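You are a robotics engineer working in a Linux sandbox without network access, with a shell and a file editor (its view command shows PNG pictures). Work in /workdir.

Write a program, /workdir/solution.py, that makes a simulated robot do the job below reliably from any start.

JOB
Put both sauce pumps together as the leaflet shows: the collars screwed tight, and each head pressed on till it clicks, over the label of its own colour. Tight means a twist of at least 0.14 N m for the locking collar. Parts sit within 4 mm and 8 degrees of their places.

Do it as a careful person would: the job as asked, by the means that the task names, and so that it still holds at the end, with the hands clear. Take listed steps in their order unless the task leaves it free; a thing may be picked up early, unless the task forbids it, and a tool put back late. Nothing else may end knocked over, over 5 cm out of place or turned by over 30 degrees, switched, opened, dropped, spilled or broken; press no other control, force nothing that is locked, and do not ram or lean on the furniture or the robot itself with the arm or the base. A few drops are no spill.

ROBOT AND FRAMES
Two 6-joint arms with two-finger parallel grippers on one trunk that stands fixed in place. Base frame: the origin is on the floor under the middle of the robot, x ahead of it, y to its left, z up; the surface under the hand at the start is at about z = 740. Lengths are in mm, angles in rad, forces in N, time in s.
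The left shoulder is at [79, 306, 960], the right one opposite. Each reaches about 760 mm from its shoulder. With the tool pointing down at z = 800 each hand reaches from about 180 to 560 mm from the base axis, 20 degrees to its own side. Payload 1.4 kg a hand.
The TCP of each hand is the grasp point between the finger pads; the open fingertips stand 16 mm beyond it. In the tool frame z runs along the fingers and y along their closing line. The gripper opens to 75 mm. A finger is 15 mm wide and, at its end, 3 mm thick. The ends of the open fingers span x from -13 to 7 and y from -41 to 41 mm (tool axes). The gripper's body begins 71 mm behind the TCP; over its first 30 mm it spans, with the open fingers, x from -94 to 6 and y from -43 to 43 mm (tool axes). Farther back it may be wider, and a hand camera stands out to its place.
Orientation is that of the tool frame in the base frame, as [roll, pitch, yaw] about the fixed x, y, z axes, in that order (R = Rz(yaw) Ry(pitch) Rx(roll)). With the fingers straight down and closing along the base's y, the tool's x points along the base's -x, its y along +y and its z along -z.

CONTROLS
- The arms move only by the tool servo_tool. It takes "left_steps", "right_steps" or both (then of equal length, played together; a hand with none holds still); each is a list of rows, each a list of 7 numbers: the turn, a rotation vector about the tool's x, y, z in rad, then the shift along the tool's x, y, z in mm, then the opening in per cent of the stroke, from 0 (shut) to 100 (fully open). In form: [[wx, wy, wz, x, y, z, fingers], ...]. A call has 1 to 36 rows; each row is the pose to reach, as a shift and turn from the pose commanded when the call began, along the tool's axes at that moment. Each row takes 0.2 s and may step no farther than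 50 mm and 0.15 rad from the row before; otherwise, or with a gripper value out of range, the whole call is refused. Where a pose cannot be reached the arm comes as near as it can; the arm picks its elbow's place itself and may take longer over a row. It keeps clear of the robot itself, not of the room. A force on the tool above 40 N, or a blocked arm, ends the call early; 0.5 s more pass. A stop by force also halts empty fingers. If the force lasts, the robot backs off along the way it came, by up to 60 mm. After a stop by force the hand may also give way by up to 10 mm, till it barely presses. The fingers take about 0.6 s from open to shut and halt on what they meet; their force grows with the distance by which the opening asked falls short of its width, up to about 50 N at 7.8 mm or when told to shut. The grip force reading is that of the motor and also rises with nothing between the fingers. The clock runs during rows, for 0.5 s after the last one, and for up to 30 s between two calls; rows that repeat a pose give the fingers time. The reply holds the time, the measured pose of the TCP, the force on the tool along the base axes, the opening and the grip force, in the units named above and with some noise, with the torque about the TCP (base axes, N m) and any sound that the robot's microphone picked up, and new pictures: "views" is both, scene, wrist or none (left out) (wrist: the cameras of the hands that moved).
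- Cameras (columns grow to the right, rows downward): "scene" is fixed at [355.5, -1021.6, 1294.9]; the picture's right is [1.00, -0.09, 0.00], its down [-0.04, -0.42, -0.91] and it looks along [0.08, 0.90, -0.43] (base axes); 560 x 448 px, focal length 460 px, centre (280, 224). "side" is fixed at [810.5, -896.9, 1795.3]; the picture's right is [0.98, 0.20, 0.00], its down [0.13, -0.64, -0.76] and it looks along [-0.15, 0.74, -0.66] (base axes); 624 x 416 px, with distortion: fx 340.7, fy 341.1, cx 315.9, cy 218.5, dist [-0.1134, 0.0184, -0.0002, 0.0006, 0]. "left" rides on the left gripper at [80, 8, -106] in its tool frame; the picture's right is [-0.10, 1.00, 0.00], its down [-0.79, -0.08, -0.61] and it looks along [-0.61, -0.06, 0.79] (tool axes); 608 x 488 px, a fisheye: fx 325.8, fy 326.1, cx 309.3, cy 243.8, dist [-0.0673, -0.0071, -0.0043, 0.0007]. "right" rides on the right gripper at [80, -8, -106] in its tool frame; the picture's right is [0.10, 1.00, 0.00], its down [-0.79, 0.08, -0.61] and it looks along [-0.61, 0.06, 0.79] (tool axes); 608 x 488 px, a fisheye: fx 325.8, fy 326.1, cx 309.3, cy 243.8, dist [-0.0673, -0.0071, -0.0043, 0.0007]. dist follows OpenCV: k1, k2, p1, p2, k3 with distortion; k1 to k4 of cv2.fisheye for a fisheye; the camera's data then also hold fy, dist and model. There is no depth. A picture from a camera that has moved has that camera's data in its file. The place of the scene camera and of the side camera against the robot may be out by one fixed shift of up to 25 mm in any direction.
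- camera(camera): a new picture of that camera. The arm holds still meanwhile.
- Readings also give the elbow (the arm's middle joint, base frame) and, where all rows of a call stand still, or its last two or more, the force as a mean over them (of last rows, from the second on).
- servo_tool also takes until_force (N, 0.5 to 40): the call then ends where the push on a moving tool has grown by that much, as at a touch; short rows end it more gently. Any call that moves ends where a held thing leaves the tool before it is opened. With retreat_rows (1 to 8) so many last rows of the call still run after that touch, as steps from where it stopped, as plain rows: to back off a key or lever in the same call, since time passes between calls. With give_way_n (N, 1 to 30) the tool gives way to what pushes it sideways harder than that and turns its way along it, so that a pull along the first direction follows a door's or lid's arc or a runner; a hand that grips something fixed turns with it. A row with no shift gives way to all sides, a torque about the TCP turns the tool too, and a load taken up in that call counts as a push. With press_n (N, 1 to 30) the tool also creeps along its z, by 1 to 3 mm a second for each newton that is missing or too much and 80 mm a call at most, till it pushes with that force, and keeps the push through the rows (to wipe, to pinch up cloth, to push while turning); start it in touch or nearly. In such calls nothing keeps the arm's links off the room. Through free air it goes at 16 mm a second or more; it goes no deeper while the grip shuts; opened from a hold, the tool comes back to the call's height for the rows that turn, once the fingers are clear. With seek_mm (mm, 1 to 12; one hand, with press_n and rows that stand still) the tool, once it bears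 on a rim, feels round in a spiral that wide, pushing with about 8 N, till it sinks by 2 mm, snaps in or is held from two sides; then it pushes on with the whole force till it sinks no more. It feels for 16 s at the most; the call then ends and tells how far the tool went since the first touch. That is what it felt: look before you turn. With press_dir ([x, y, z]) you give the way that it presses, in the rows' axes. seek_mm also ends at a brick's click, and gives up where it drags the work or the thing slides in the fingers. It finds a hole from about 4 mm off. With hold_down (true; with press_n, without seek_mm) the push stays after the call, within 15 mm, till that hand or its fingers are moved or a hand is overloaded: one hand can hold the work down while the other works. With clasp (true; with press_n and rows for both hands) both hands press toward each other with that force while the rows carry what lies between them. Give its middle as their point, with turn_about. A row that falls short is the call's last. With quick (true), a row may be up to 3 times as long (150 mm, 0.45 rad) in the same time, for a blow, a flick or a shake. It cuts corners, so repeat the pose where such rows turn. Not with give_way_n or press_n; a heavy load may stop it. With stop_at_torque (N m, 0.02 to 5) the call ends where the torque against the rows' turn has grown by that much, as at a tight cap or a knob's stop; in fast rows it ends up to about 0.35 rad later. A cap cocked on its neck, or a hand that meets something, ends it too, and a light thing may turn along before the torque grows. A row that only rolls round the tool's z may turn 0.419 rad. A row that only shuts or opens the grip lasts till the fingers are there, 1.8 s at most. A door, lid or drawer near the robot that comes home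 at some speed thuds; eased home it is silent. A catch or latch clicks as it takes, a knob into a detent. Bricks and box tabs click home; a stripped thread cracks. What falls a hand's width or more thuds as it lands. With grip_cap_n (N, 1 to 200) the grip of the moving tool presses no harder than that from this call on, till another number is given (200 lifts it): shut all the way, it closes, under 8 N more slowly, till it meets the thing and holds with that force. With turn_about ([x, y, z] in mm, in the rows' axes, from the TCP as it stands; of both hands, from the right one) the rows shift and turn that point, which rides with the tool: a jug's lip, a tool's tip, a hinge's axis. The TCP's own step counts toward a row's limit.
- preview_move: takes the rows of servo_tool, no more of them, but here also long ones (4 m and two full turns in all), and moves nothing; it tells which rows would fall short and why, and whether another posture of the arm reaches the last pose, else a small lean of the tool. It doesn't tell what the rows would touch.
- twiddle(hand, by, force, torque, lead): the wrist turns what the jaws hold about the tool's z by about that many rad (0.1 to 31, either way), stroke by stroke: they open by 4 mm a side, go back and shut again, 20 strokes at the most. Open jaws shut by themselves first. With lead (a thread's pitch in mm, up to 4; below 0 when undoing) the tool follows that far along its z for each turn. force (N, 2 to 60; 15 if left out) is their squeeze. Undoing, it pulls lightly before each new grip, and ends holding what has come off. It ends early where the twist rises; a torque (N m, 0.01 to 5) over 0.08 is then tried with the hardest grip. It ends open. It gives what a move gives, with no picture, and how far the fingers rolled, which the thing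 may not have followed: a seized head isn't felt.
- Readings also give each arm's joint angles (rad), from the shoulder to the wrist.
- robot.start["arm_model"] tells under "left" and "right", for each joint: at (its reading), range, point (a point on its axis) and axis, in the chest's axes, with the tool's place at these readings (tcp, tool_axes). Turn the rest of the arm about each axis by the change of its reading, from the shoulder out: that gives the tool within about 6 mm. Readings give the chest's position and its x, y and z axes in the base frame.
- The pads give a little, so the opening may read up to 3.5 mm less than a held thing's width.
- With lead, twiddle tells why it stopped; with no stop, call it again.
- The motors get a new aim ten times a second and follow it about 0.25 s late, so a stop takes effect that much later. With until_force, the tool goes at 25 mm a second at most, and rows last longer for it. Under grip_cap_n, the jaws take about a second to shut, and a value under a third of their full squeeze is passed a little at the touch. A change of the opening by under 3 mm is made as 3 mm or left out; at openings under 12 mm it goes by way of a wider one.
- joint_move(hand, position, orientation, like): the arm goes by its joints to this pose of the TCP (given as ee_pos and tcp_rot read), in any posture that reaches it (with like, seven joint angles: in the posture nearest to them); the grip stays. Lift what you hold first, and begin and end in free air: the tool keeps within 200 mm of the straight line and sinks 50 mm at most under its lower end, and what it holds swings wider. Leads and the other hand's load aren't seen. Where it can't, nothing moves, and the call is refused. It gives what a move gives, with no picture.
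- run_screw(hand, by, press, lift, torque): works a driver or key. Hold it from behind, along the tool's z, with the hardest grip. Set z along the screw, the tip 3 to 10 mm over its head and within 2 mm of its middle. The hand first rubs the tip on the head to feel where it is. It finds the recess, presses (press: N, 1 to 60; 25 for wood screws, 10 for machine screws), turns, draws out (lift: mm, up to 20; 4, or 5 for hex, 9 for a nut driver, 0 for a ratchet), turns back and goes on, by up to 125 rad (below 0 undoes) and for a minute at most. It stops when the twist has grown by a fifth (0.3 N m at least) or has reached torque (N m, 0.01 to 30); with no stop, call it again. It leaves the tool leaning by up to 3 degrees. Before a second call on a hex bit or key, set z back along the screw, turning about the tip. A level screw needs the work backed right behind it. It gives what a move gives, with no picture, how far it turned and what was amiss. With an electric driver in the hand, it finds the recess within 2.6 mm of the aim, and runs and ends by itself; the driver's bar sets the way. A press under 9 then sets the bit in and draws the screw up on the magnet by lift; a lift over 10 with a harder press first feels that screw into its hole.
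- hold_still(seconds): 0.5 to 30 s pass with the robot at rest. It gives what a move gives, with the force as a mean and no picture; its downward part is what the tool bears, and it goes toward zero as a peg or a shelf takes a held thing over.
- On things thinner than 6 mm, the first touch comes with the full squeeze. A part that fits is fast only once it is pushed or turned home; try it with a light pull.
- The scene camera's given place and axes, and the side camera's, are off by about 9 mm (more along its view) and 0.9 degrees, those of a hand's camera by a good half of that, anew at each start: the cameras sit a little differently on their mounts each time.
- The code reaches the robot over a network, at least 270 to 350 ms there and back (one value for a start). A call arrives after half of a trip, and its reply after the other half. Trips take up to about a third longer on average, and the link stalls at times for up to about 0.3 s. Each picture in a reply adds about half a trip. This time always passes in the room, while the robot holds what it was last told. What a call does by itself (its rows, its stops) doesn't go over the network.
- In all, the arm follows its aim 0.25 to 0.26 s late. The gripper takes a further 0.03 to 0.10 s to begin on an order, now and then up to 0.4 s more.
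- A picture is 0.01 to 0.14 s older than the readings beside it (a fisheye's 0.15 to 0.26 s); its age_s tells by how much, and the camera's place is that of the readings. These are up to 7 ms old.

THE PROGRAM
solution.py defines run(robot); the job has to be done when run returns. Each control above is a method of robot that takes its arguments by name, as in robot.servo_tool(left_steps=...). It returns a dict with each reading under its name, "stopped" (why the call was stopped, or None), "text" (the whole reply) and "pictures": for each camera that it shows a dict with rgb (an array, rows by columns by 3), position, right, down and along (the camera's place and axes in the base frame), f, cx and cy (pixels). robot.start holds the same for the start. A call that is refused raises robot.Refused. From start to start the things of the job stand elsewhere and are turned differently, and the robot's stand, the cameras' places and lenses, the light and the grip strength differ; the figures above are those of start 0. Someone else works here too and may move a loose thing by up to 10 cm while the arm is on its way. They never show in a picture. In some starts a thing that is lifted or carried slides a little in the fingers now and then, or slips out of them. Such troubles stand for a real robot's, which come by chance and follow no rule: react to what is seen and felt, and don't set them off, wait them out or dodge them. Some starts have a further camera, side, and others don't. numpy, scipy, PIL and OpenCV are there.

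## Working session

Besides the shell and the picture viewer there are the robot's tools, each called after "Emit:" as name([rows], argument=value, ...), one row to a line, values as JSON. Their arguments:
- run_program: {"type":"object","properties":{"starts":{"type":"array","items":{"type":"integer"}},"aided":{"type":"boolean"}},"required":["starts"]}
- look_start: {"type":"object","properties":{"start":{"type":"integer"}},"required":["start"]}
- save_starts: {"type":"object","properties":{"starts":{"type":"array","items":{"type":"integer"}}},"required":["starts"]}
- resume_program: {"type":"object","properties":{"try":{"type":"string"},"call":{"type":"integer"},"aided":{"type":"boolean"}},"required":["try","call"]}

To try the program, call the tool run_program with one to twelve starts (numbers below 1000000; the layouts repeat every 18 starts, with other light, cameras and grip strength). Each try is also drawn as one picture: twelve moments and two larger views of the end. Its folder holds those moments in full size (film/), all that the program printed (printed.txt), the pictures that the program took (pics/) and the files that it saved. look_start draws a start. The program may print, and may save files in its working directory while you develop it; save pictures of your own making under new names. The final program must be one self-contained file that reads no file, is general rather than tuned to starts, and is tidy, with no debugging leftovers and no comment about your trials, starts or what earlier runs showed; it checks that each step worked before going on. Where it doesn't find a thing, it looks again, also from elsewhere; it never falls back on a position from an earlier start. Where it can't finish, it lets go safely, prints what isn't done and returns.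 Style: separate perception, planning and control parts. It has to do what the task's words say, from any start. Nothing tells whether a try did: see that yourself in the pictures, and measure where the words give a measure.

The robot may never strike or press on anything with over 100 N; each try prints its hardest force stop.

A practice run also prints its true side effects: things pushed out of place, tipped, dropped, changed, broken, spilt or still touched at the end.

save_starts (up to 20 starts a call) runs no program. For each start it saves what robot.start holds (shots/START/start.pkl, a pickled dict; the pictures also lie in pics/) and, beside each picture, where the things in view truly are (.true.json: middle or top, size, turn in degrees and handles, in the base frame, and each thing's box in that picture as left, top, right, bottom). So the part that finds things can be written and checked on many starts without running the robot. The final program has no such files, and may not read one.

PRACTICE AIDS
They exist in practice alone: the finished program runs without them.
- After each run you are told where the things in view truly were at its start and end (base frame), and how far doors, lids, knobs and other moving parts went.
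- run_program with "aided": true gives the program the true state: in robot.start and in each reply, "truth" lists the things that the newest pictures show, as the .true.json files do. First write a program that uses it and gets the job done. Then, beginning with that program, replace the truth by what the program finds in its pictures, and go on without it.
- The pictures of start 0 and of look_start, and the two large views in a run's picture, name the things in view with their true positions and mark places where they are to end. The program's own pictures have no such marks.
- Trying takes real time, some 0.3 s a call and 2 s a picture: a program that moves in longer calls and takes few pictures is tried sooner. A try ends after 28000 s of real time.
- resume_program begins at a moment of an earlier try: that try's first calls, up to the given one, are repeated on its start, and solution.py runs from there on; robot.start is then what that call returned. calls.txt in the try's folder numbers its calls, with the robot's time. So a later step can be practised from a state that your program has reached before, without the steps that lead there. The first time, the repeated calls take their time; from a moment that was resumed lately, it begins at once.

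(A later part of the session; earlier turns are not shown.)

```bash
cd /workdir && ls && ls dev src && wc -l src/* solution.py && cat dev/build.sh && cat dev/x_drop.py && cat dev/x_harness.py
```

```text
dev
pics
runs
shots
solution.py
src
start0
v
dev:
ba.pkl
baH.pkl
base.py
build.sh
cam.py
ck.py
dims.py
dips.py
ed.py
fing.pkl
kin.py
lg.sh
lib.py
lib2.py
lib3.py
models.py
old
plot.py
rect.py
rel.pkl
src_037
src_ok036
src_old1
st.py
t1.py
t10.py
t11.py
t12.py
t13.py
t14.py
t15.py
t16.py
t17.py
t18.py
t19.py
t2.py
t20.py
t21.py
t22.py
t23.py
t24.py
t25.py
t26.py
t27.py
t28.py
t29.py
t3.py
t30.py
t31.py
t32.py
t33.py
t34.py
t35.py
t36.py
t37.py
t4.py
t5.py
t6.py
t7.py
t8.py
t9.py
truth.py
views0.pkl
views1.pkl
vw.py
x_a.py
x_cal.py
x_creep.py
x_drop.py
x_harness.py
x_survey.py

src:
a_geometry.py
b_arm.py
c_shapes.py
d_view.py
e_scene.py
f_finder.py
g_plan.py
h_grips.py
i_hand.py
j_eyes.py
k_fitter.py
k_screwer.py
l_job.py
   182 src/a_geometry.py
   121 src/b_arm.py
   256 src/c_shapes.py
   234 src/d_view.py
   322 src/e_scene.py
   254 src/f_finder.py
   182 src/g_plan.py
   292 src/h_grips.py
   238 src/i_hand.py
   160 src/j_eyes.py
   264 src/k_fitter.py
    83 src/k_screwer.py
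    86 src/l_job.py
  2814 solution.py
  5488 total
#!/bin/bash
# usage: build.sh [extra files appended]
cd /workdir; cat src/*.py "$@" > solution.py; python -c "import ast;ast.parse(open('solution.py').read())" && wc -l solution.py

# dev only: from start number 100 on, some parts are dropped on purpose on their way
N=int(re.search(r'start(\d+)',os.getcwd()).group(1)) if 'start' in os.getcwd() else 0
DROPPED=set();RNG=np.random.default_rng(N)
def maybe_drop(s):
    key=(s.part.kind.name,s.seat.colour)
    if N<100 or key in DROPPED: return
    DROPPED.add(key)
    if (s.seat.colour=='red')==bool(N%2) and s.part.kind not in (SPRING,PISTON): return
    hand=s.hand;path=Space(s.scene,hand.arm).route(hand.arm.joints_for(s.tool_for(s.seat.at(s.seat.fitting.clear))),hand.arm.stance.opening)
    k=min(int(RNG.integers(3,8)),len(path)-3)
    hand.follow(path[:k]);log('DROP',s.part.kind.name,k,s.part.pose[:3,3].round())
    hand.opening=min(75,hand.hold.width+14);s.scene.lose(s.part)
    hand.follow(path[k-1:k+3]);hand.play([],rest=5,views='wrist');LOOKS.append(dict(n=-PX[0].n,dummy=1))
    raise Snag('dropped on purpose: '+s.part.kind.name)
wrapm(Fitter,'bring',before=maybe_drop)
def run(robot): run_dev(robot)

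# ---------------- dev harness ----------------
import re, sys, resource, pickle, io, os, time, traceback, glob, builtins
np.set_printoptions(precision=2,suppress=True,linewidth=200)
ALLK={k.name:k for k in (STAND,*TRAYS.values(),JAR,LID,BARREL,SPRING,PISTON,COLLAR,*HEADS.values())}
class Proxy:
    def __init__(s,robot,n=0): s.robot=robot;s.n=n;s.start=robot.start;s.Refused=robot.Refused;s.last=None;s.truth=[]
    def __getattr__(s,name):
        f=getattr(s.robot,name)
        def g(**k):
            try: r=f(**k)
            except s.Refused as e:
                log('REFUSED',name,e);raise
            s.n+=1;s.last=r if 'time' in r else s.last
            extra=[l for l in r['text'].split('\n') if not l.startswith(('time','left_','right_','chest','camera','picture','head pan'))and l.strip() and 'joints allow' not in l]
            if name!='camera' and (r['stopped'] or extra): log('   !',name,r['stopped'],extra,r['left_grip_width'],r['right_grip_width'])
            if 'truth' in r and r.get('pictures'): s.truth=r['truth']['things'] if isinstance(r['truth'],dict) else r['truth']
            return r
        return g
T0=(time.time(),time.process_time());PX=[None];LOGF=[None];JOB=[None]
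def log(*a):
    if LOGF[0] is None: LOGF[0]=open('log.txt','w')
    builtins.print('%4d'%(PX[0].n if PX[0] else 0),*[round(x,2) if isinstance(x,float) else x for x in a],file=LOGF[0],flush=True)
def print(*a):
    log('>>>',*a)
    if a[0]=='Snag:':
        tb=traceback.extract_tb(a[1].__traceback__);log('    at',' > '.join(f.name for f in tb if f.name not in('g','persist')))
        log('    truth',all_truth());checkpoint(JOB[0],'snag')
    if a[0]!='Done:': builtins.print(PX[0].n,*a)
class Pk(pickle.Pickler):
    def persistent_id(s,o):
        if isinstance(o,Proxy): return ('robot',0)
        if isinstance(o,Kind): return ('kind',o.name)
        if isinstance(o,type) and globals().get(o.__name__) is o and o.__module__==Scene.__module__: return ('cls',o.__name__)
class Upk(pickle.Unpickler):
    def persistent_load(s,p): return PX[0] if p[0]=='robot' else ALLK[p[1]] if p[0]=='kind' else globals()[p[1]]
def checkpoint(job,tag):
    for a in job.scene.arms.values(): a.lens.channels=None
    views,job.eyes.first_views=job.eyes.first_views,[]
    with open(f'ck_{PX[0].n}.pkl','wb') as f: Pk(f).dump(job)
    job.eyes.first_views=views
    log('CHECKPOINT',tag,'rss',resource.getrusage(resource.RUSAGE_SELF).ru_maxrss//1024,'t',PX[0].last and PX[0].last.get('time'),'wall %.0f cpu %.0f'%(time.time()-T0[0],time.process_time()-T0[1]))
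def restore(path):
    PX[0].n=int(path.split('_')[-1][:-4]);job=Upk(open(path,'rb')).load()
    for s in job.seats: s.fitting=FITTINGS[s.part.kind]
    return job
def wrapm(cls,name,after=None,before=None):
    f=getattr(cls,name)
    def g(self,*a,**k):
        if before: before(self,*a,**k)
        r=f(self,*a,**k)
        if after: after(self,r,*a,**k)
        return r
    setattr(cls,name,g)
LOOKS=[]
def keep_look(scene,v,focus=()):
    LOOKS.append(dict(n=PX[0].n,side=v.side,camera=v.camera,lens=(v.focal,v.centre,v.distortion),things=[(t.kind.name,t.pose,t in focus,t.lost,t.holder and t.holder.side) for t in scene.things],
        tools={s:(a.tool,a.stance.opening) for s,a in scene.arms.items()},truth=PX[0].truth))
def after_look(self,r,hand,*focus):
    v,F=r
    log('  look',hand.side[0],' '.join('%s%s:%.2f/%d'%('*' if t in focus else '',t.kind.name.replace(' ','')[:7],f.quality,f.extent) for t,f in F.items() if t in focus or f.extent>20 and f.quality<.5 and 'tray' not in t.kind.name))
    keep_look(self.scene,v,focus)
wrapm(Eyes,'look',after_look)
def rel(seat):
    d=difference(seat.part.pose,seat.at(0));return 'off %s rot %s'%(d[:3].round(1),np.degrees(d[3:]).round(1))
def fmt(t): return '%s %s y%.0f t%.0f'%(t['name'].split()[-1][:3],np.array(t['centre']).round().astype(int),t.get('yaw',0),t.get('tilt',0))
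def tru(part):
    c=[t for t in PX[0].truth if part.kind.name.split()[-1] in t['name'] and 'centre' in t]
    return fmt(min(c,key=lambda t:np.linalg.norm(t['centre']-part.middle))) if c else ''
def all_truth(): return ' '.join(fmt(t) for t in PX[0].truth if 'centre' in t)
def fz(hand): return 'F %s M %s'%(hand.wrench[:3].round(1),hand.wrench[3:].round(2))
def at_mouth(s): return (difference(s.part.pose,s.seat.at(0))[:3]-s.hand.arc(s.part.pose[:3,3])[:3]*s.seat.height)[:2]
wrapm(Fitter,'measure',lambda s,r,*a,**k:log(' measured',rel(s.seat),'q %.2f'%r,'sd',np.sqrt(np.diag(s.scene.doubt_between(s.part,s.seat.support,s.part.pose[:3,3]))).round(2),'st %.1f'%np.degrees(tilt_of(s.seat.support.pose)),'|',tru(s.part),tru(s.seat.support)))
wrapm(Fitter,'take_aim',lambda s,r,*a,**k:log(' aimed',rel(s.seat),'at mouth',at_mouth(s)))
wrapm(Fitter,'call_watcher',lambda s,r:s.watcher or log('NO WATCHER'))
_jq=joint_quality
def joint_quality(fits,doubt=1.0):
    r=_jq(fits,doubt)
    if sys._getframe(1).f_code.co_name=='check_spring': log(' spring shows',float(r),[round(f.extent) for f in fits],tru(cur().part))
    return r
def cur(): return JOB[0].steps[0]
wrapm(Hand,'dip',lambda s,r,*a:log(' dipped',rel(cur().seat),'at mouth',at_mouth(cur()),fz(s)))
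def after_slide(s,r,target,pace=.4,force=None,point=None):
    if force is not None and JOB[0].steps and isinstance(cur(),Fitter): log(' lowered',force,rel(cur().seat),fz(s))
wrapm(Hand,'slide',after_slide)
wrapm(Handler,'grip',lambda s,r,part,hold,t:log(' gripped',s.worker.arm.stance.opening,PX[0].last[s.worker.side+'_grasp_force'],'place',part.place[:3,3].round(1),fz(s.worker)))
wrapm(Handler,'take',before=lambda s,part,leg,*a:log('TAKE',part.kind.name,leg.arm.side,'at',part.pose[:3,3].round(),'tilt %.0f pitch %.0f cost %.1f h %.0f'%(np.degrees(tilt_of(part.pose)),-np.degrees(np.arcsin(leg.grip[2,0])),leg.cost,leg.hold.height)))
wrapm(Handler,'set_down',before=lambda s,spot:log('SET DOWN',spot[:3,3].round()))
wrapm(Scene,'take_bearings',lambda s,f,v,t:log('   bearings %.2f/%d'%(f.quality,f.extent),(f.twist*[1,1,1,1e3,1e3,1e3]).round(1),'ASTRAY' if s.covariance[s.arms[v.side].slot,s.arms[v.side].slot][30,30]>1.5 else ''))
def log_loosen(s,t,c):
    if np.array_equal(c,t.slack()): log('   SHIFTED',t.kind.name)
    if np.array_equal(c,9*t.slack()): log('   SHIFTED FAR',t.kind.name)
wrapm(Scene,'loosen',before=log_loosen)
_find_places=find_places
def find_places(scene,plan,kind,count,rests,hunches):
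    r=_find_places(scene,plan,kind,count,rests,hunches)
    log('  finds',kind.name,len(plan.views),'views',' '.join('%s/t%.0f:%.2f'%(p[:3,3].round().astype(int),np.degrees(tilt_of(p)),q) for p,q in r[:count+1]));return r
wrapm(Job,'persist',before=lambda s,a:checkpoint(s,s.steps[0].name if s.steps else 'start'))
def start_harness(robot,ck=None):
    PX[0]=Proxy(robot)
    JOB[0]=restore(ck) if ck else Job(PX[0])
    return JOB[0]
def end_harness():
    pickle.dump(LOOKS,open('looks.pkl','wb'))
TW=[]
wrapm(Screwer,'twist',lambda s,r:TW.append('%.2f'%r))
def after_turn(s,r): log(' stroke %.0f tight %s total %.0f idle %.2f z %.1f'%(np.degrees(r),s.tight,np.degrees(s.turned),np.median(s.idle_moments),s.seat.height),' '.join(TW),fz(s.hand));TW.clear()
wrapm(Screwer,'turn',after_turn)
wrapm(Screwer,'check',before=lambda s:log('SCREWED',s.hand.side,'pitch %.0f sweep %.0f'%(np.degrees(s.stroke.pitch),np.degrees(s.stroke.sweep)),rel(s.seat),tru(s.collar)))
def run_dev(robot,ck=None,recover=False):
    job=start_harness(robot,ck)
    try:
        try:
            if not job.seats: job.prepare()
            if recover:
                try: job.recover()
                except Snag as snag: print('Snag:',snag)
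            job.work()
        except Snag as snag: print('Giving up:',snag)
        except Exception: log(traceback.format_exc());checkpoint(job,'crash');builtins.print(traceback.format_exc()[-600:])
        job.finish()
    except Exception: log(traceback.format_exc())
    checkpoint(job,'end');end_harness()
```

```bash
cd /workdir && cat src/a_geometry.py src/b_arm.py src/c_shapes.py
```

```text
"""Puts two sauce pumps together as their leaflet shows, with two soft arms and their hand cameras."""

import contextlib
import functools
import itertools
from collections import namedtuple

import cv2
import numpy as np
from scipy import ndimage
from scipy.linalg import block_diag
from scipy.spatial import ConvexHull

# ======================================================================
# Geometry (mm, rad; poses are 4 x 4 matrices)
# ======================================================================

EX, EY, EZ = np.eye(3)
FINGERS_DOWN = np.diag([-1.0, 1.0, -1.0])


def unit(v):
    v = np.asarray(v, float)
    return v / (np.linalg.norm(v, axis=-1, keepdims=True) + 1e-12)


def wrap(angle, period=2 * np.pi):
    return (angle + period / 2) % period - period / 2


def rotation(vector):
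    return cv2.Rodrigues(np.asarray(vector, float))[0]


def rotation_vector(matrix):
    axis = np.array([matrix[2, 1] - matrix[1, 2], matrix[0, 2] - matrix[2, 0], matrix[1, 0] - matrix[0, 1]]) / 2
    sine, cosine = np.linalg.norm(axis), (np.trace(matrix) - 1) / 2
    if cosine < -0.99:
        return cv2.Rodrigues(np.ascontiguousarray(matrix))[0].ravel()
    return axis * (np.arctan2(sine, cosine) / sine if sine > 1e-9 else 1.0)


def pose(position=(0, 0, 0), turn=None):
    result = np.eye(4)
    result[:3, 3] = position
    if turn is not None:
        result[:3, :3] = turn
    return result


def upright(x, y, z, yaw=0.0):
    return pose((x, y, z), rotation(EZ * yaw))


def inverse(p):
    return pose(-p[:3, :3].T @ p[:3, 3], p[:3, :3].T)


def apply(p, points):
    return np.asarray(points, float) @ p[:3, :3].T + p[:3, 3]


def nudged(p, twist):
    """The pose shifted by twist[:3] and turned about its own origin by twist[3:]."""
    return pose(p[:3, 3] + twist[:3], rotation(twist[3:]) @ p[:3, :3])


def difference(p, reference):
    """The twist that nudges reference to p."""
    return np.r_[p[:3, 3] - reference[:3, 3], rotation_vector(p[:3, :3] @ reference[:3, :3].T)]


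def shifted(p, shift):
    return pose(p[:3, 3] + shift, p[:3, :3])


def yaw_of(p):
    return np.arctan2(p[1, 0] - p[0, 1], p[0, 0] + p[1, 1])


def tilt_of(p):
    return np.arccos(np.clip(p[2, 2], -1, 1))


def cross_matrix(v):
    return np.array([[0, -v[2], v[1]], [v[2], 0, -v[0]], [-v[1], v[0], 0]])


def about(point):
    """Turns a twist about the base frame's origin into the same twist about a point."""
    return np.block([[np.eye(3), -cross_matrix(point)], [np.zeros((3, 3)), np.eye(3)]])


class Solid:
    """A convex body round some points: its half-spaces, and points along its edges."""

    def __init__(self, points, spacing=5.0):
        self.points = np.asarray(points, float)
        hull = ConvexHull(self.points)
        self.planes = np.unique(hull.equations.round(4), axis=0)
        self.middle = (self.points.min(0) + self.points.max(0)) / 2
        self.radius = np.linalg.norm(self.points - self.middle, axis=1).max()
        lines = []
        for face, neighbours in enumerate(hull.neighbors):
            for corner, other in enumerate(neighbours):
                if other > face and hull.equations[face, :3] @ hull.equations[other, :3] < 0.999:
                    start, end = self.points[np.delete(hull.simplices[face], corner)]
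                    lines.append(np.linspace(start, end, 2 + int(np.linalg.norm(end - start) / spacing)))
        self.outline = np.unique(np.vstack(lines).round(2), axis=0)

    def distance(self, points):
        """A lower bound of the distance to each point, negative inside."""
        return (points @ self.planes[:, :3].T + self.planes[:, 3]).max(-1)

    def hides(self, eye, points, margin):
        """Whether the body, grown by margin, stands between the eye and each point."""
        start = self.planes[:, :3] @ eye + self.planes[:, 3] - margin
        rate = (points - eye) @ self.planes[:, :3].T + 1e-9
        crossing = -start / rate
        enter = np.where(rate < 0, crossing, 0).max(1)
        leave = np.where(rate > 0, crossing, 1).min(1)
        return enter < np.minimum(leave, 1)


def block(low, high, spacing=5.0):
    return Solid(list(itertools.product(*zip(low, high))), spacing)


def drum(radius, bottom, top, frame=np.eye(4), top_radius=None, spacing=8.0):
    angles = np.arange(16) * np.pi / 8
    rings = ((radius, bottom), (top_radius or radius, top))
    return Solid(apply(frame, [(r * np.cos(a), r * np.sin(a), z) for r, z in rings for a in angles]), spacing)


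class Bulk:
    """Solids at their places; each piece is (solid, pose)."""

    def __init__(self, pieces=()):
        self.pieces = list(pieces)
        self.middles = np.array([apply(place, solid.middle) for solid, place in self.pieces]).reshape(-1, 3)
        self.radii = np.array([solid.radius for solid, _ in self.pieces])

    def __add__(self, other):
        return Bulk(self.pieces + other.pieces)

    def lowest(self):
        return min((solid.points @ place[2, :3]).min() + place[2, 3] for solid, place in self.pieces)

    def corners(self):
        return np.vstack([apply(place, solid.points) for solid, place in self.pieces])

    def apart_from(self, point, margin):
        """Only the pieces that are farther than a margin from a point."""
        return Bulk((solid, place) for solid, place in self.pieces if solid.distance(apply(inverse(place), point)) > margin)

    def gap(self, other, enough):
        """The distance to another bulk (negative where they overlap), but no more than enough."""
        apart = np.linalg.norm(self.middles[:, None] - other.middles, axis=2) - self.radii[:, None] - other.radii
        for i, k in np.argwhere(apart < enough):
            (first, first_place), (second, second_place) = self.pieces[i], other.pieces[k]
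            forth = inverse(second_place) @ first_place
            back = inverse(forth)
            if max(second.distance(apply(forth, first.middle)) - first.radius,
                   first.distance(apply(back, second.middle)) - second.radius) < enough:
                enough = min(enough, second.distance(apply(forth, first.outline)).min(),
                             first.distance(apply(back, second.outline)).min())
        return enough

    def hides(self, eye, points, margin):
        """Whether any of it stands between the eye and each point."""
        hidden = np.zeros(len(points), bool)
        if not self.pieces:
            return hidden
        sight, to_middles = points - eye, self.middles - eye
        lengths = (sight * sight).sum(1)[:, None]
        products = sight @ to_middles.T
        along = np.clip(products / lengths, 0, 1)
        near = along * (along * lengths - 2 * products) + (to_middles ** 2).sum(1) < (self.radii + abs(margin)) ** 2
        for k in np.flatnonzero(near.any(0)):
            solid, back, asked = self.pieces[k][0], inverse(self.pieces[k][1]), near[:, k] & ~hidden
            hidden[asked] = solid.hides(apply(back, eye), apply(back, points[asked]), margin)
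        return hidden


# ======================================================================
# The arms' geometry
# ======================================================================

SQUARE_POSTURE = np.array([0, 0, 1, 1, 1, 0]) * np.pi / 2


def swing(axis, point, angle):
    """The motion of a turn about a line."""
    turn = rotation(axis * angle)
    return pose(point - turn @ point, turn)


class Kinematics:
    """An arm as it is built: a turning base, three joints in one upright plane, and two at the wrist."""

    def __init__(self, model, chest):
        self.indices = [i for i, axis in enumerate(model["axis"]) if any(axis)]
        self.first_joints = np.array(model["at"])[self.indices]
        self.range = np.array(model["range"])[self.indices]
        self.zero = self.first_joints
        self.points = np.array(model["point"])[self.indices] + chest
        self.axes = unit(np.array(model["axis"])[self.indices])
        self.zero_tool = pose(np.add(model["tcp"], chest), np.array(model["tool_axes"]).T)
        tool, self.points, axes = self.forward(SQUARE_POSTURE)
        self.zero, self.axes, self.zero_tool = SQUARE_POSTURE, axes.round(), pose(tool[:3, 3], tool[:3, :3].round())
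        self.points[:, 1] = self.points[0, 1]
        self.points[4:] = (self.points[5, 0], self.points[0, 1], self.points[4, 2])
        self.base = self.points[0]
        self.wrist = apply(inverse(self.zero_tool), self.points[5])

    def forward(self, joints):
        """The tool's pose, and a point on each joint's axis with the axis."""
        motion, points, axes = np.eye(4), [], []
        for axis, point, angle in zip(self.axes, self.points, joints - self.zero):
            points.append(motion[:3, :3] @ point + motion[:3, 3])
            axes.append(motion[:3, :3] @ axis)
            motion = motion @ swing(axis, point, angle)
        return motion @ self.zero_tool, np.array(points), np.array(axes)

    def tool(self, joints):
        return self.forward(joints)[0]

    def jacobian(self, joints, point):
        """The twist about a point for a turn of each joint."""
        _, points, axes = self.forward(joints)
        return np.vstack([np.cross(axes, point - points).T, axes.T])

    def gravity(self, joints):
        """Roughly the torque (N m) that the arm's own weight puts on each joint."""
        tool, points, axes = self.forward(joints)
        centres = np.array([points[0], (points[1] + points[2]) / 2, (points[2] + points[3]) / 2, points[4], points[5],
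                            apply(tool, (-44, 0, -90))])
        weights = np.triu(np.tile([0, 1.2, 0.9, 0.45, 0.4, 0.7], (6, 1))) * 9.81e-3
        moments = weights @ centres - weights.sum(1)[:, None] * points
        return axes[:, 1] * moments[:, 0] - axes[:, 0] * moments[:, 1]

    def solve(self, tools):
        """The joints for one tool pose or many; NaN where the arm is too short."""
        tools = np.asarray(tools)
        wrist = tools[..., :3, :3] @ self.wrist + tools[..., :3, 3]
        out, across = wrist[..., 0] - self.base[0], wrist[..., 1] - self.base[1]
        yaw = np.arctan2(across, out)
        turn = tools[..., :3, :3] @ self.zero_tool[:3, :3].T
        cos, sin = np.cos(yaw)[..., None], np.sin(yaw)[..., None]
        ahead, aside = cos * turn[..., 0, :] + sin * turn[..., 1, :], cos * turn[..., 1, :] - sin * turn[..., 0, :]
        pitch = np.arctan2(ahead[..., 2], turn[..., 2, 2])
        lean, roll = np.arcsin(np.clip(-aside[..., 2], -1, 1)), np.arctan2(aside[..., 0], aside[..., 1])
        shoulder, elbow, knuckle, hinge = self.points[1:5, 2] + 1j * (self.points[1:5, 0] - self.base[0])
        upper, fore = elbow - shoulder, knuckle - elbow
        goal = wrist[..., 2] + 1j * np.hypot(out, across) - (hinge - knuckle) * np.exp(1j * pitch) - shoulder
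        cosine = (abs(goal) ** 2 - abs(upper) ** 2 - abs(fore) ** 2) / (2 * abs(upper) * abs(fore))
        bend = np.arccos(np.where(abs(cosine) < 1, cosine, np.nan)) - np.angle(fore / upper)
        lift = np.angle(goal) - np.angle(upper + fore * np.exp(1j * np.nan_to_num(bend)))
        angles = np.stack([yaw, lift, bend, pitch - lift - bend, lean, roll], -1)
        return self.zero + angles * self.axes.sum(1)

    def leeway(self, joints):
        """How far (rad) the joints are from their ends and the arm from being stretched; negative if beyond."""
        ends = np.minimum(joints - self.range[:, 0], self.range[:, 1] - joints).min(-1)
        return np.nan_to_num(np.minimum(ends, (joints[..., 2] - 0.45) / 2), nan=-1)


def finger_piece(*sections):
    """A piece of a finger in tool axes, its pad at y = 0; a section is (z, the x of its back, its thickness)."""
    return Solid([(x, y, z) for z, back, thickness in sections for x in (back, 7) for y in (0, thickness)], 3.0)


FINGER = (finger_piece((16, -6.5, 2.6), (-9, -28, 7.2)), finger_piece((-9, -28, 7.2), (-50, -65, 24), (-71, -85, 25)))
PAD = np.array([-1.0, 0, 10])
FINGERTIP_CORNERS = np.array([(7, 0, 16), (-6.5, 0, 16), (-28, 0, -9)])
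PALM = (block((-95, -46, -101), (8, 46, -64), 8.0), drum(33, -205, -101, pose((-44, 0, 0)), spacing=16.0))
CAMERA_BODY = block((-17, -17, -22), (17, 17, 3))
CAMERA_STALK = block((0, -12, -124), (75, 12, -108), 8.0)
LINK = drum(44, -30, 285, spacing=25.0)
KNUCKLE = drum(44, -40, 100, spacing=20.0)
WRIST_MOTOR = drum(36, 0, 108, spacing=20.0)
OTHER_FINGER = tuple(Solid(piece.points * (1, -1, 1), 3.0) for piece in FINGER)
FULL_OPENING = 75.0


def gripper_bulk(tool, opening):
    one, other = (tool @ pose((0, sign * opening / 2, 0)) for sign in (1, -1))
    return Bulk([(piece, one) for piece in FINGER] + [(piece, other) for piece in OTHER_FINGER]
                + [(piece, tool) for piece in PALM])


def pointing(origin, direction):
    """A pose whose z runs along a direction."""
    z = unit(direction)
    x = unit(np.cross(EY if abs(z[1]) < 0.9 else EX, z))
    return pose(origin, np.array([x, np.cross(z, x), z]).T)


def link_bulk(points, axes):
    """The arm from its shoulder to its wrist."""
    forward = axes[4] * np.sign(axes[4] @ np.cross(axes[3], points[3] - points[4]))
    return Bulk([(LINK, pointing(points[1], points[2] - points[1])), (LINK, pointing(points[2], points[3] - points[2])),
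                 (KNUCKLE, pointing(points[3], points[4] - points[3])), (WRIST_MOTOR, pointing(points[4], forward))])


# ======================================================================
# Perception: what the things look like
# ======================================================================

# The contrast to expect at an edge. Where both of its faces show, the cues before SEAM count as ANY;
# a RIM's top is lighter than its wall, and a LIP is lighter than all that shows beside it.
ANY, DARK, RED, YELLOW, CREAM, SEAM, WIRE, RIM, LIP = range(9)


def rounded_rectangle(half_x, half_y, radius=0.0, middle=(0, 0)):
    """Corner points, anticlockwise."""
    corners = []
    for k, (sx, sy) in enumerate(((1, 1), (-1, 1), (-1, -1), (1, -1))):
        for a in (k + np.linspace(0, 1, 4 if radius > 6 else 2 if radius else 1)) * np.pi / 2:
            corners.append((sx * (half_x - radius) + radius * np.cos(a), sy * (half_y - radius) + radius * np.sin(a)))
    return np.array(corners) + middle


class Shape:
    """The edges that a thing shows and the solids with which it hides others; origin at its foot.

    An edge point is a row of: place, tangent, the normals of the two faces that meet there,
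    the way out of the thing, the contrast to expect (cue), and the length that it stands for.
    """

    def __init__(self, spacing=2.5):
        self.spacing = spacing
        self.rows = []
        self.cones = []
        self.solids = []

    def edge(self, start, end, face, other_face, cue, out=None):
        start, end = np.asarray(start, float), np.asarray(end, float)
        length = np.linalg.norm(end - start)
        count = max(1, round(length / self.spacing))
        out = unit(np.add(face, other_face)) if out is None else out
        for k in range(count):
            place = start + (end - start) * (k + 0.5) / count
            self.rows.append(np.r_[place, (end - start) / length, face, other_face, out, cue, length / count])

    def rim(self, outline, z, cue, face=EZ, hole=False, painted=False):
        """A level edge round an outline."""
        for a, b in zip(outline, np.roll(outline, -1, 0)):
            side = unit([b[1] - a[1], a[0] - b[0], 0]) * (-1 if hole else 1)
            self.edge((*a, z), (*b, z), face, 0 * side if painted else side, cue, side if painted else None)

    def prism(self, outline, bottom, top, cue, foot=True, top_outline=None, top_cue=None):
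        top_outline = outline if top_outline is None else top_outline
        self.rim(top_outline, top, cue if top_cue is None else top_cue)
        if foot:
            self.rim(outline, bottom, cue, -EZ)
        sides = [unit([b[1] - a[1], a[0] - b[0], 0]) for a, b in zip(outline, np.roll(outline, -1, 0))]
        for k, (low, high) in enumerate(zip(outline, top_outline)):
            self.edge((*low, bottom), (*high, top), sides[k - 1], sides[k], cue)
        self.solids.append(Solid([(*corner, bottom) for corner in outline] + [(*corner, top) for corner in top_outline]))

    def ring(self, radius, z, cue, face=(0, 1), other_face=(1, 0), frame=np.eye(4)):
        """A circular edge; the faces' normals are given as (outward, upward)."""
        count = max(16, round(2 * np.pi * radius / self.spacing * 1.3))
        for a in np.arange(count) * 2 * np.pi / count:
            radial = frame[:3, :3] @ (np.cos(a), np.sin(a), 0)
            first, second = (f[0] * radial + f[1] * frame[:3, 2] for f in (face, other_face))
            self.rows.append(np.r_[frame[:3, 3] + radius * radial + z * frame[:3, 2], np.cross(frame[:3, 2], radial),
                                   first, second, unit(first + second), cue, 2 * np.pi * radius / count])

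    def rounded_corners(self, half_x, half_y, radius, bottom, top, cue):
        for k, (sx, sy) in enumerate(((1, 1), (-1, 1), (-1, -1), (1, -1))):
            frame = upright(sx * (half_x - radius), sy * (half_y - radius), 0, (k + 0.5) * np.pi / 2)
            self.cones.append((frame, radius, radius, bottom, top, (1, 0), cue, np.pi / 4))

    def turned(self, radius, bottom, top, cue, top_radius=None, frame=np.eye(4), ends=(True, True)):
        """A cylinder or cone."""
        top_radius = top_radius or radius
        wall = unit([top - bottom, radius - top_radius])
        self.cones.append((frame, radius, top_radius, bottom, top, wall, cue, np.pi))
        self.solids.append(drum(radius, bottom, top, frame, top_radius))
        if ends[0]:
            self.ring(radius, bottom, cue, (0, -1), wall, frame)
        if ends[1]:
            self.ring(top_radius, top, cue, (0, 1), wall, frame)

    def seen_from(self, eye):
        """Place, tangent, way out, cue and length of the edge points that face the eye."""
        if isinstance(self.rows, list):
            self.rows = np.array(self.rows).reshape(-1, 17)
        sight = unit(eye - self.rows[:, :3])
        first, second = (sight * self.rows[:, 6:9]).sum(1), (sight * self.rows[:, 9:12]).sum(1)
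        rows = self.rows[:, [0, 1, 2, 3, 4, 5, 12, 13, 14, 15, 16]]
        crease = (first > 0) & (second > 0)
        rows[np.where(crease, rows[:, 9] < SEAM, rows[:, 9] == RIM), 9] = ANY
        rows[crease, 6:9] = unit(self.rows[crease, 9:12] - self.rows[crease, 6:9])
        rows[crease, 10] *= 0.5
        parts = [rows[(np.maximum(first, second) > 0.03) & ~(crease & (np.minimum(first, second) < 0.2))]]
        for frame, radius, top_radius, bottom, top, wall, cue, arc in self.cones:
            x, y, z = apply(inverse(frame), eye)
            cosine = (radius - wall[1] / wall[0] * (z - bottom)) / (np.hypot(x, y) + 1e-9)
            if abs(cosine) > 0.95:
                continue
            count = max(1, round((top - bottom) / self.spacing))
            sides = wrap(np.arctan2(y, x) + np.arccos(cosine) * np.array([1, -1]))
            for a in sides[np.abs(sides) <= arc]:
                radial = np.array([np.cos(a), np.sin(a), 0])
                start, end = apply(frame, [radius * radial + bottom * EZ, top_radius * radial + top * EZ])
                places = start + np.outer((np.arange(count) + 0.5) / count, end - start)
                rest = np.r_[unit(end - start), frame[:3, :3] @ radial, cue, (top - bottom) / count]
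                parts.append(np.c_[places, np.tile(rest, (count, 1))])
        return np.vstack(parts)

    def bulk(self, place):
        return Bulk((solid, place) for solid in self.solids)


class Group:
    """Shapes at their places, as one shape."""

    def __init__(self, members):
        self.members = members

    def seen_from(self, eye):
        parts = [shape.seen_from(apply(inverse(place), eye)) for shape, place in self.members]
        for rows, (_, place) in zip(parts, self.members):
            rows[:, :9] = rows[:, :9] @ block_diag(*[place[:3, :3].T] * 3) + np.r_[place[:3, 3], np.zeros(6)]
        return np.vstack(parts)

    def bulk(self, place):
        return Bulk((solid, place @ own) for shape, own in self.members for solid in shape.solids)


TABLE = 740.0
TRAY_FLOOR = 4.0
TRAY_HALF = np.array([130.5, 161.9])
CUPS = {"piston": (12, 5, 14.0), "spring": (85, 60, 14.0), "barrel": (12, 100, 17.7)}
BAY_X = {"yellow": -52.3, "red": 52.3}


def stand_shape():
    shape = Shape(5)
    shape.prism(rounded_rectangle(105, 65), 0, 50, SEAM, foot=False)
    for x in BAY_X.values():
        shape.rim(rounded_rectangle(30.6, 44.6, 0, (x, 0)), 50, SEAM, hole=True)
    shape.spacing = 2.5
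    for x, cue in ((BAY_X["yellow"], YELLOW), (BAY_X["red"], RED)):
        shape.rim(rounded_rectangle(42, 6.75, 0, (x, -55.4)), 50.2, cue, painted=True)
        label = rounded_rectangle(41.8, 15.8, 0, (x, 27.4))
        for a, b in zip(label, np.roll(label, -1, 0)):
            shape.edge((a[0], -65.2, a[1]), (b[0], -65.2, b[1]), -EY, 0 * EY, cue, unit([b[1] - a[1], 0, a[0] - b[0]]))
    return shape


def tray_shape(sign):
    """The left tray (sign 1) or its mirror image."""
    shape = Shape(6)
    outline = rounded_rectangle(*TRAY_HALF, 15.4)
    shape.rim(outline, 12.15, DARK)
    shape.rim(outline, 1, DARK, -EZ)
    for axis, end in itertools.product((0, 1), (1, -1)):
        low, high = np.r_[-TRAY_HALF, 0], np.r_[TRAY_HALF, 12]
        low[axis], high[axis] = sorted(end * (TRAY_HALF[axis] - np.array([0, 8])))
        shape.solids.append(block(low, high, 8.0))
    shape.spacing = 2.5
    for x, y, radius in CUPS.values():
        shape.turned(radius, TRAY_FLOOR, 15.7, ANY, frame=pose((sign * x, y, 0)))
    return shape


def jar_shape():
    shape = Shape(3)
    outline = rounded_rectangle(29, 43, 2.7)
    shape.rim(outline, 0, ANY, -EZ)
    shape.rim(outline, 105, RIM)
    shape.rim(rounded_rectangle(26.4, 40.4, 1.5), 105, LIP, hole=True)
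    shape.rounded_corners(29, 43, 2.7, 0, 105, ANY)
    shape.solids.append(Solid([(*corner, z) for corner in outline for z in (0, 105)]))
    return shape


def lid_shape():
    shape = Shape(3)
    shape.prism(rounded_rectangle(24.6, 38.7), 0, 6, DARK, top_outline=rounded_rectangle(25.8, 39.8))
    shape.prism(rounded_rectangle(29, 43), 6, 14, DARK, top_cue=ANY)
    shape.ring(13.4, 14, ANY, (0, 1), (-1, 0))
    for sign in (1, -1):
        shape.prism(rounded_rectangle(16, 3, 0, (0, sign * 22)), 14, 21, ANY,
                    top_outline=rounded_rectangle(16, 2, 0, (0, sign * 23)))
    return shape


def barrel_shape():
    shape = Shape(2.5)
    shape.turned(13, 0, 80, ANY, ends=(True, False))
    shape.prism(rounded_rectangle(18, 18), 80, 87.7, ANY)
    shape.turned(13.1, 87.7, 110, ANY, ends=(False, True))
    shape.ring(10.9, 110, ANY, (0, 1), (-1, 0))
    return shape


def spring_shape():
    shape = Shape(3)
    shape.turned(8.8, 0, 60, WIRE)
    return shape


def piston_shape():
    shape = Shape(2)
    shape.turned(9.8, 0, 20, CREAM)
    shape.turned(6.05, 20, 76.7, CREAM, ends=(False, True))
    shape.turned(4.6, 76.7, 87.8, CREAM, ends=(False, True))
    return shape


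def collar_shape():
    shape = Shape(2)
    shape.turned(18.9, 0, 16, DARK, ends=(True, False))
    shape.ring(18.9, 16, ANY)
    shape.ring(7, 16, ANY, (0, 1), (-1, 0))
    return shape


def head_shape(cue):
    """Its spout points along -y."""
    shape = Shape(2)
    shape.turned(14.8, 0, 23.6, cue, ends=(True, False))
    shape.ring(14.8, 23.6, cue, unit([1, 1]), (1, 0))
    shape.turned(14.8, 23.6, 28, cue, 10.9, ends=(False, True))
    root, bend, tip = np.array([(0, 0, 19.3), (0, -49.7, 19.3), (0, -55.5, 9.75)])
    shape.turned(3.85, 15, 49.7, cue, frame=pointing(root, bend - root), ends=(False, False))
    shape.turned(3.85, 2, np.linalg.norm(tip - bend), cue, frame=pointing(bend, tip - bend), ends=(False, True))
    return shape


def fingers_shape(opening):
    """The fingers' outline as their own camera sees it, in tool axes."""
    lines = [(EY, [(7, 2.7, 14.5), (7, 7.2, -9), (7, 13, -25), (7, 21.6, -45)]), (EZ, [(5.2, 0.3, 16.1), (5.2, 2, 16.1)])]
    if opening > 20:
        lines.append((-EY, [(-7.6, 0, 14), (-23.5, 0.4, -3.8), (-45.3, 2, -28)]))
    shape = Shape(1.5)
    for (out, corners), mirror in itertools.product(lines, ((1, 1, 1), (1, -1, 1))):
        corners = (np.array(corners) + EY * opening / 2) * mirror
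        for start, end in zip(corners, corners[1:]):
            shape.edge(start, end, EX, 0 * EX, ANY, out * mirror)
    return shape


# folds: how many turns about its axis leave it the same (0: it is round).
Kind = namedtuple("Kind", "name shape height folds")
STAND = Kind("stand", stand_shape(), 50, 1)
TRAYS = {"left": Kind("left tray", tray_shape(1), 12, 1), "right": Kind("right tray", tray_shape(-1), 12, 1)}
JAR = Kind("jar", jar_shape(), 105, 2)
LID = Kind("lid", lid_shape(), 21, 2)
BARREL = Kind("barrel", barrel_shape(), 110, 4)
SPRING = Kind("spring", spring_shape(), 60, 0)
PISTON = Kind("piston", piston_shape(), 88, 0)
COLLAR = Kind("collar", collar_shape(), 16, 0)
HEADS = {"red": Kind("red head", head_shape(RED), 28, 1), "yellow": Kind("yellow head", head_shape(YELLOW), 28, 1)}
```

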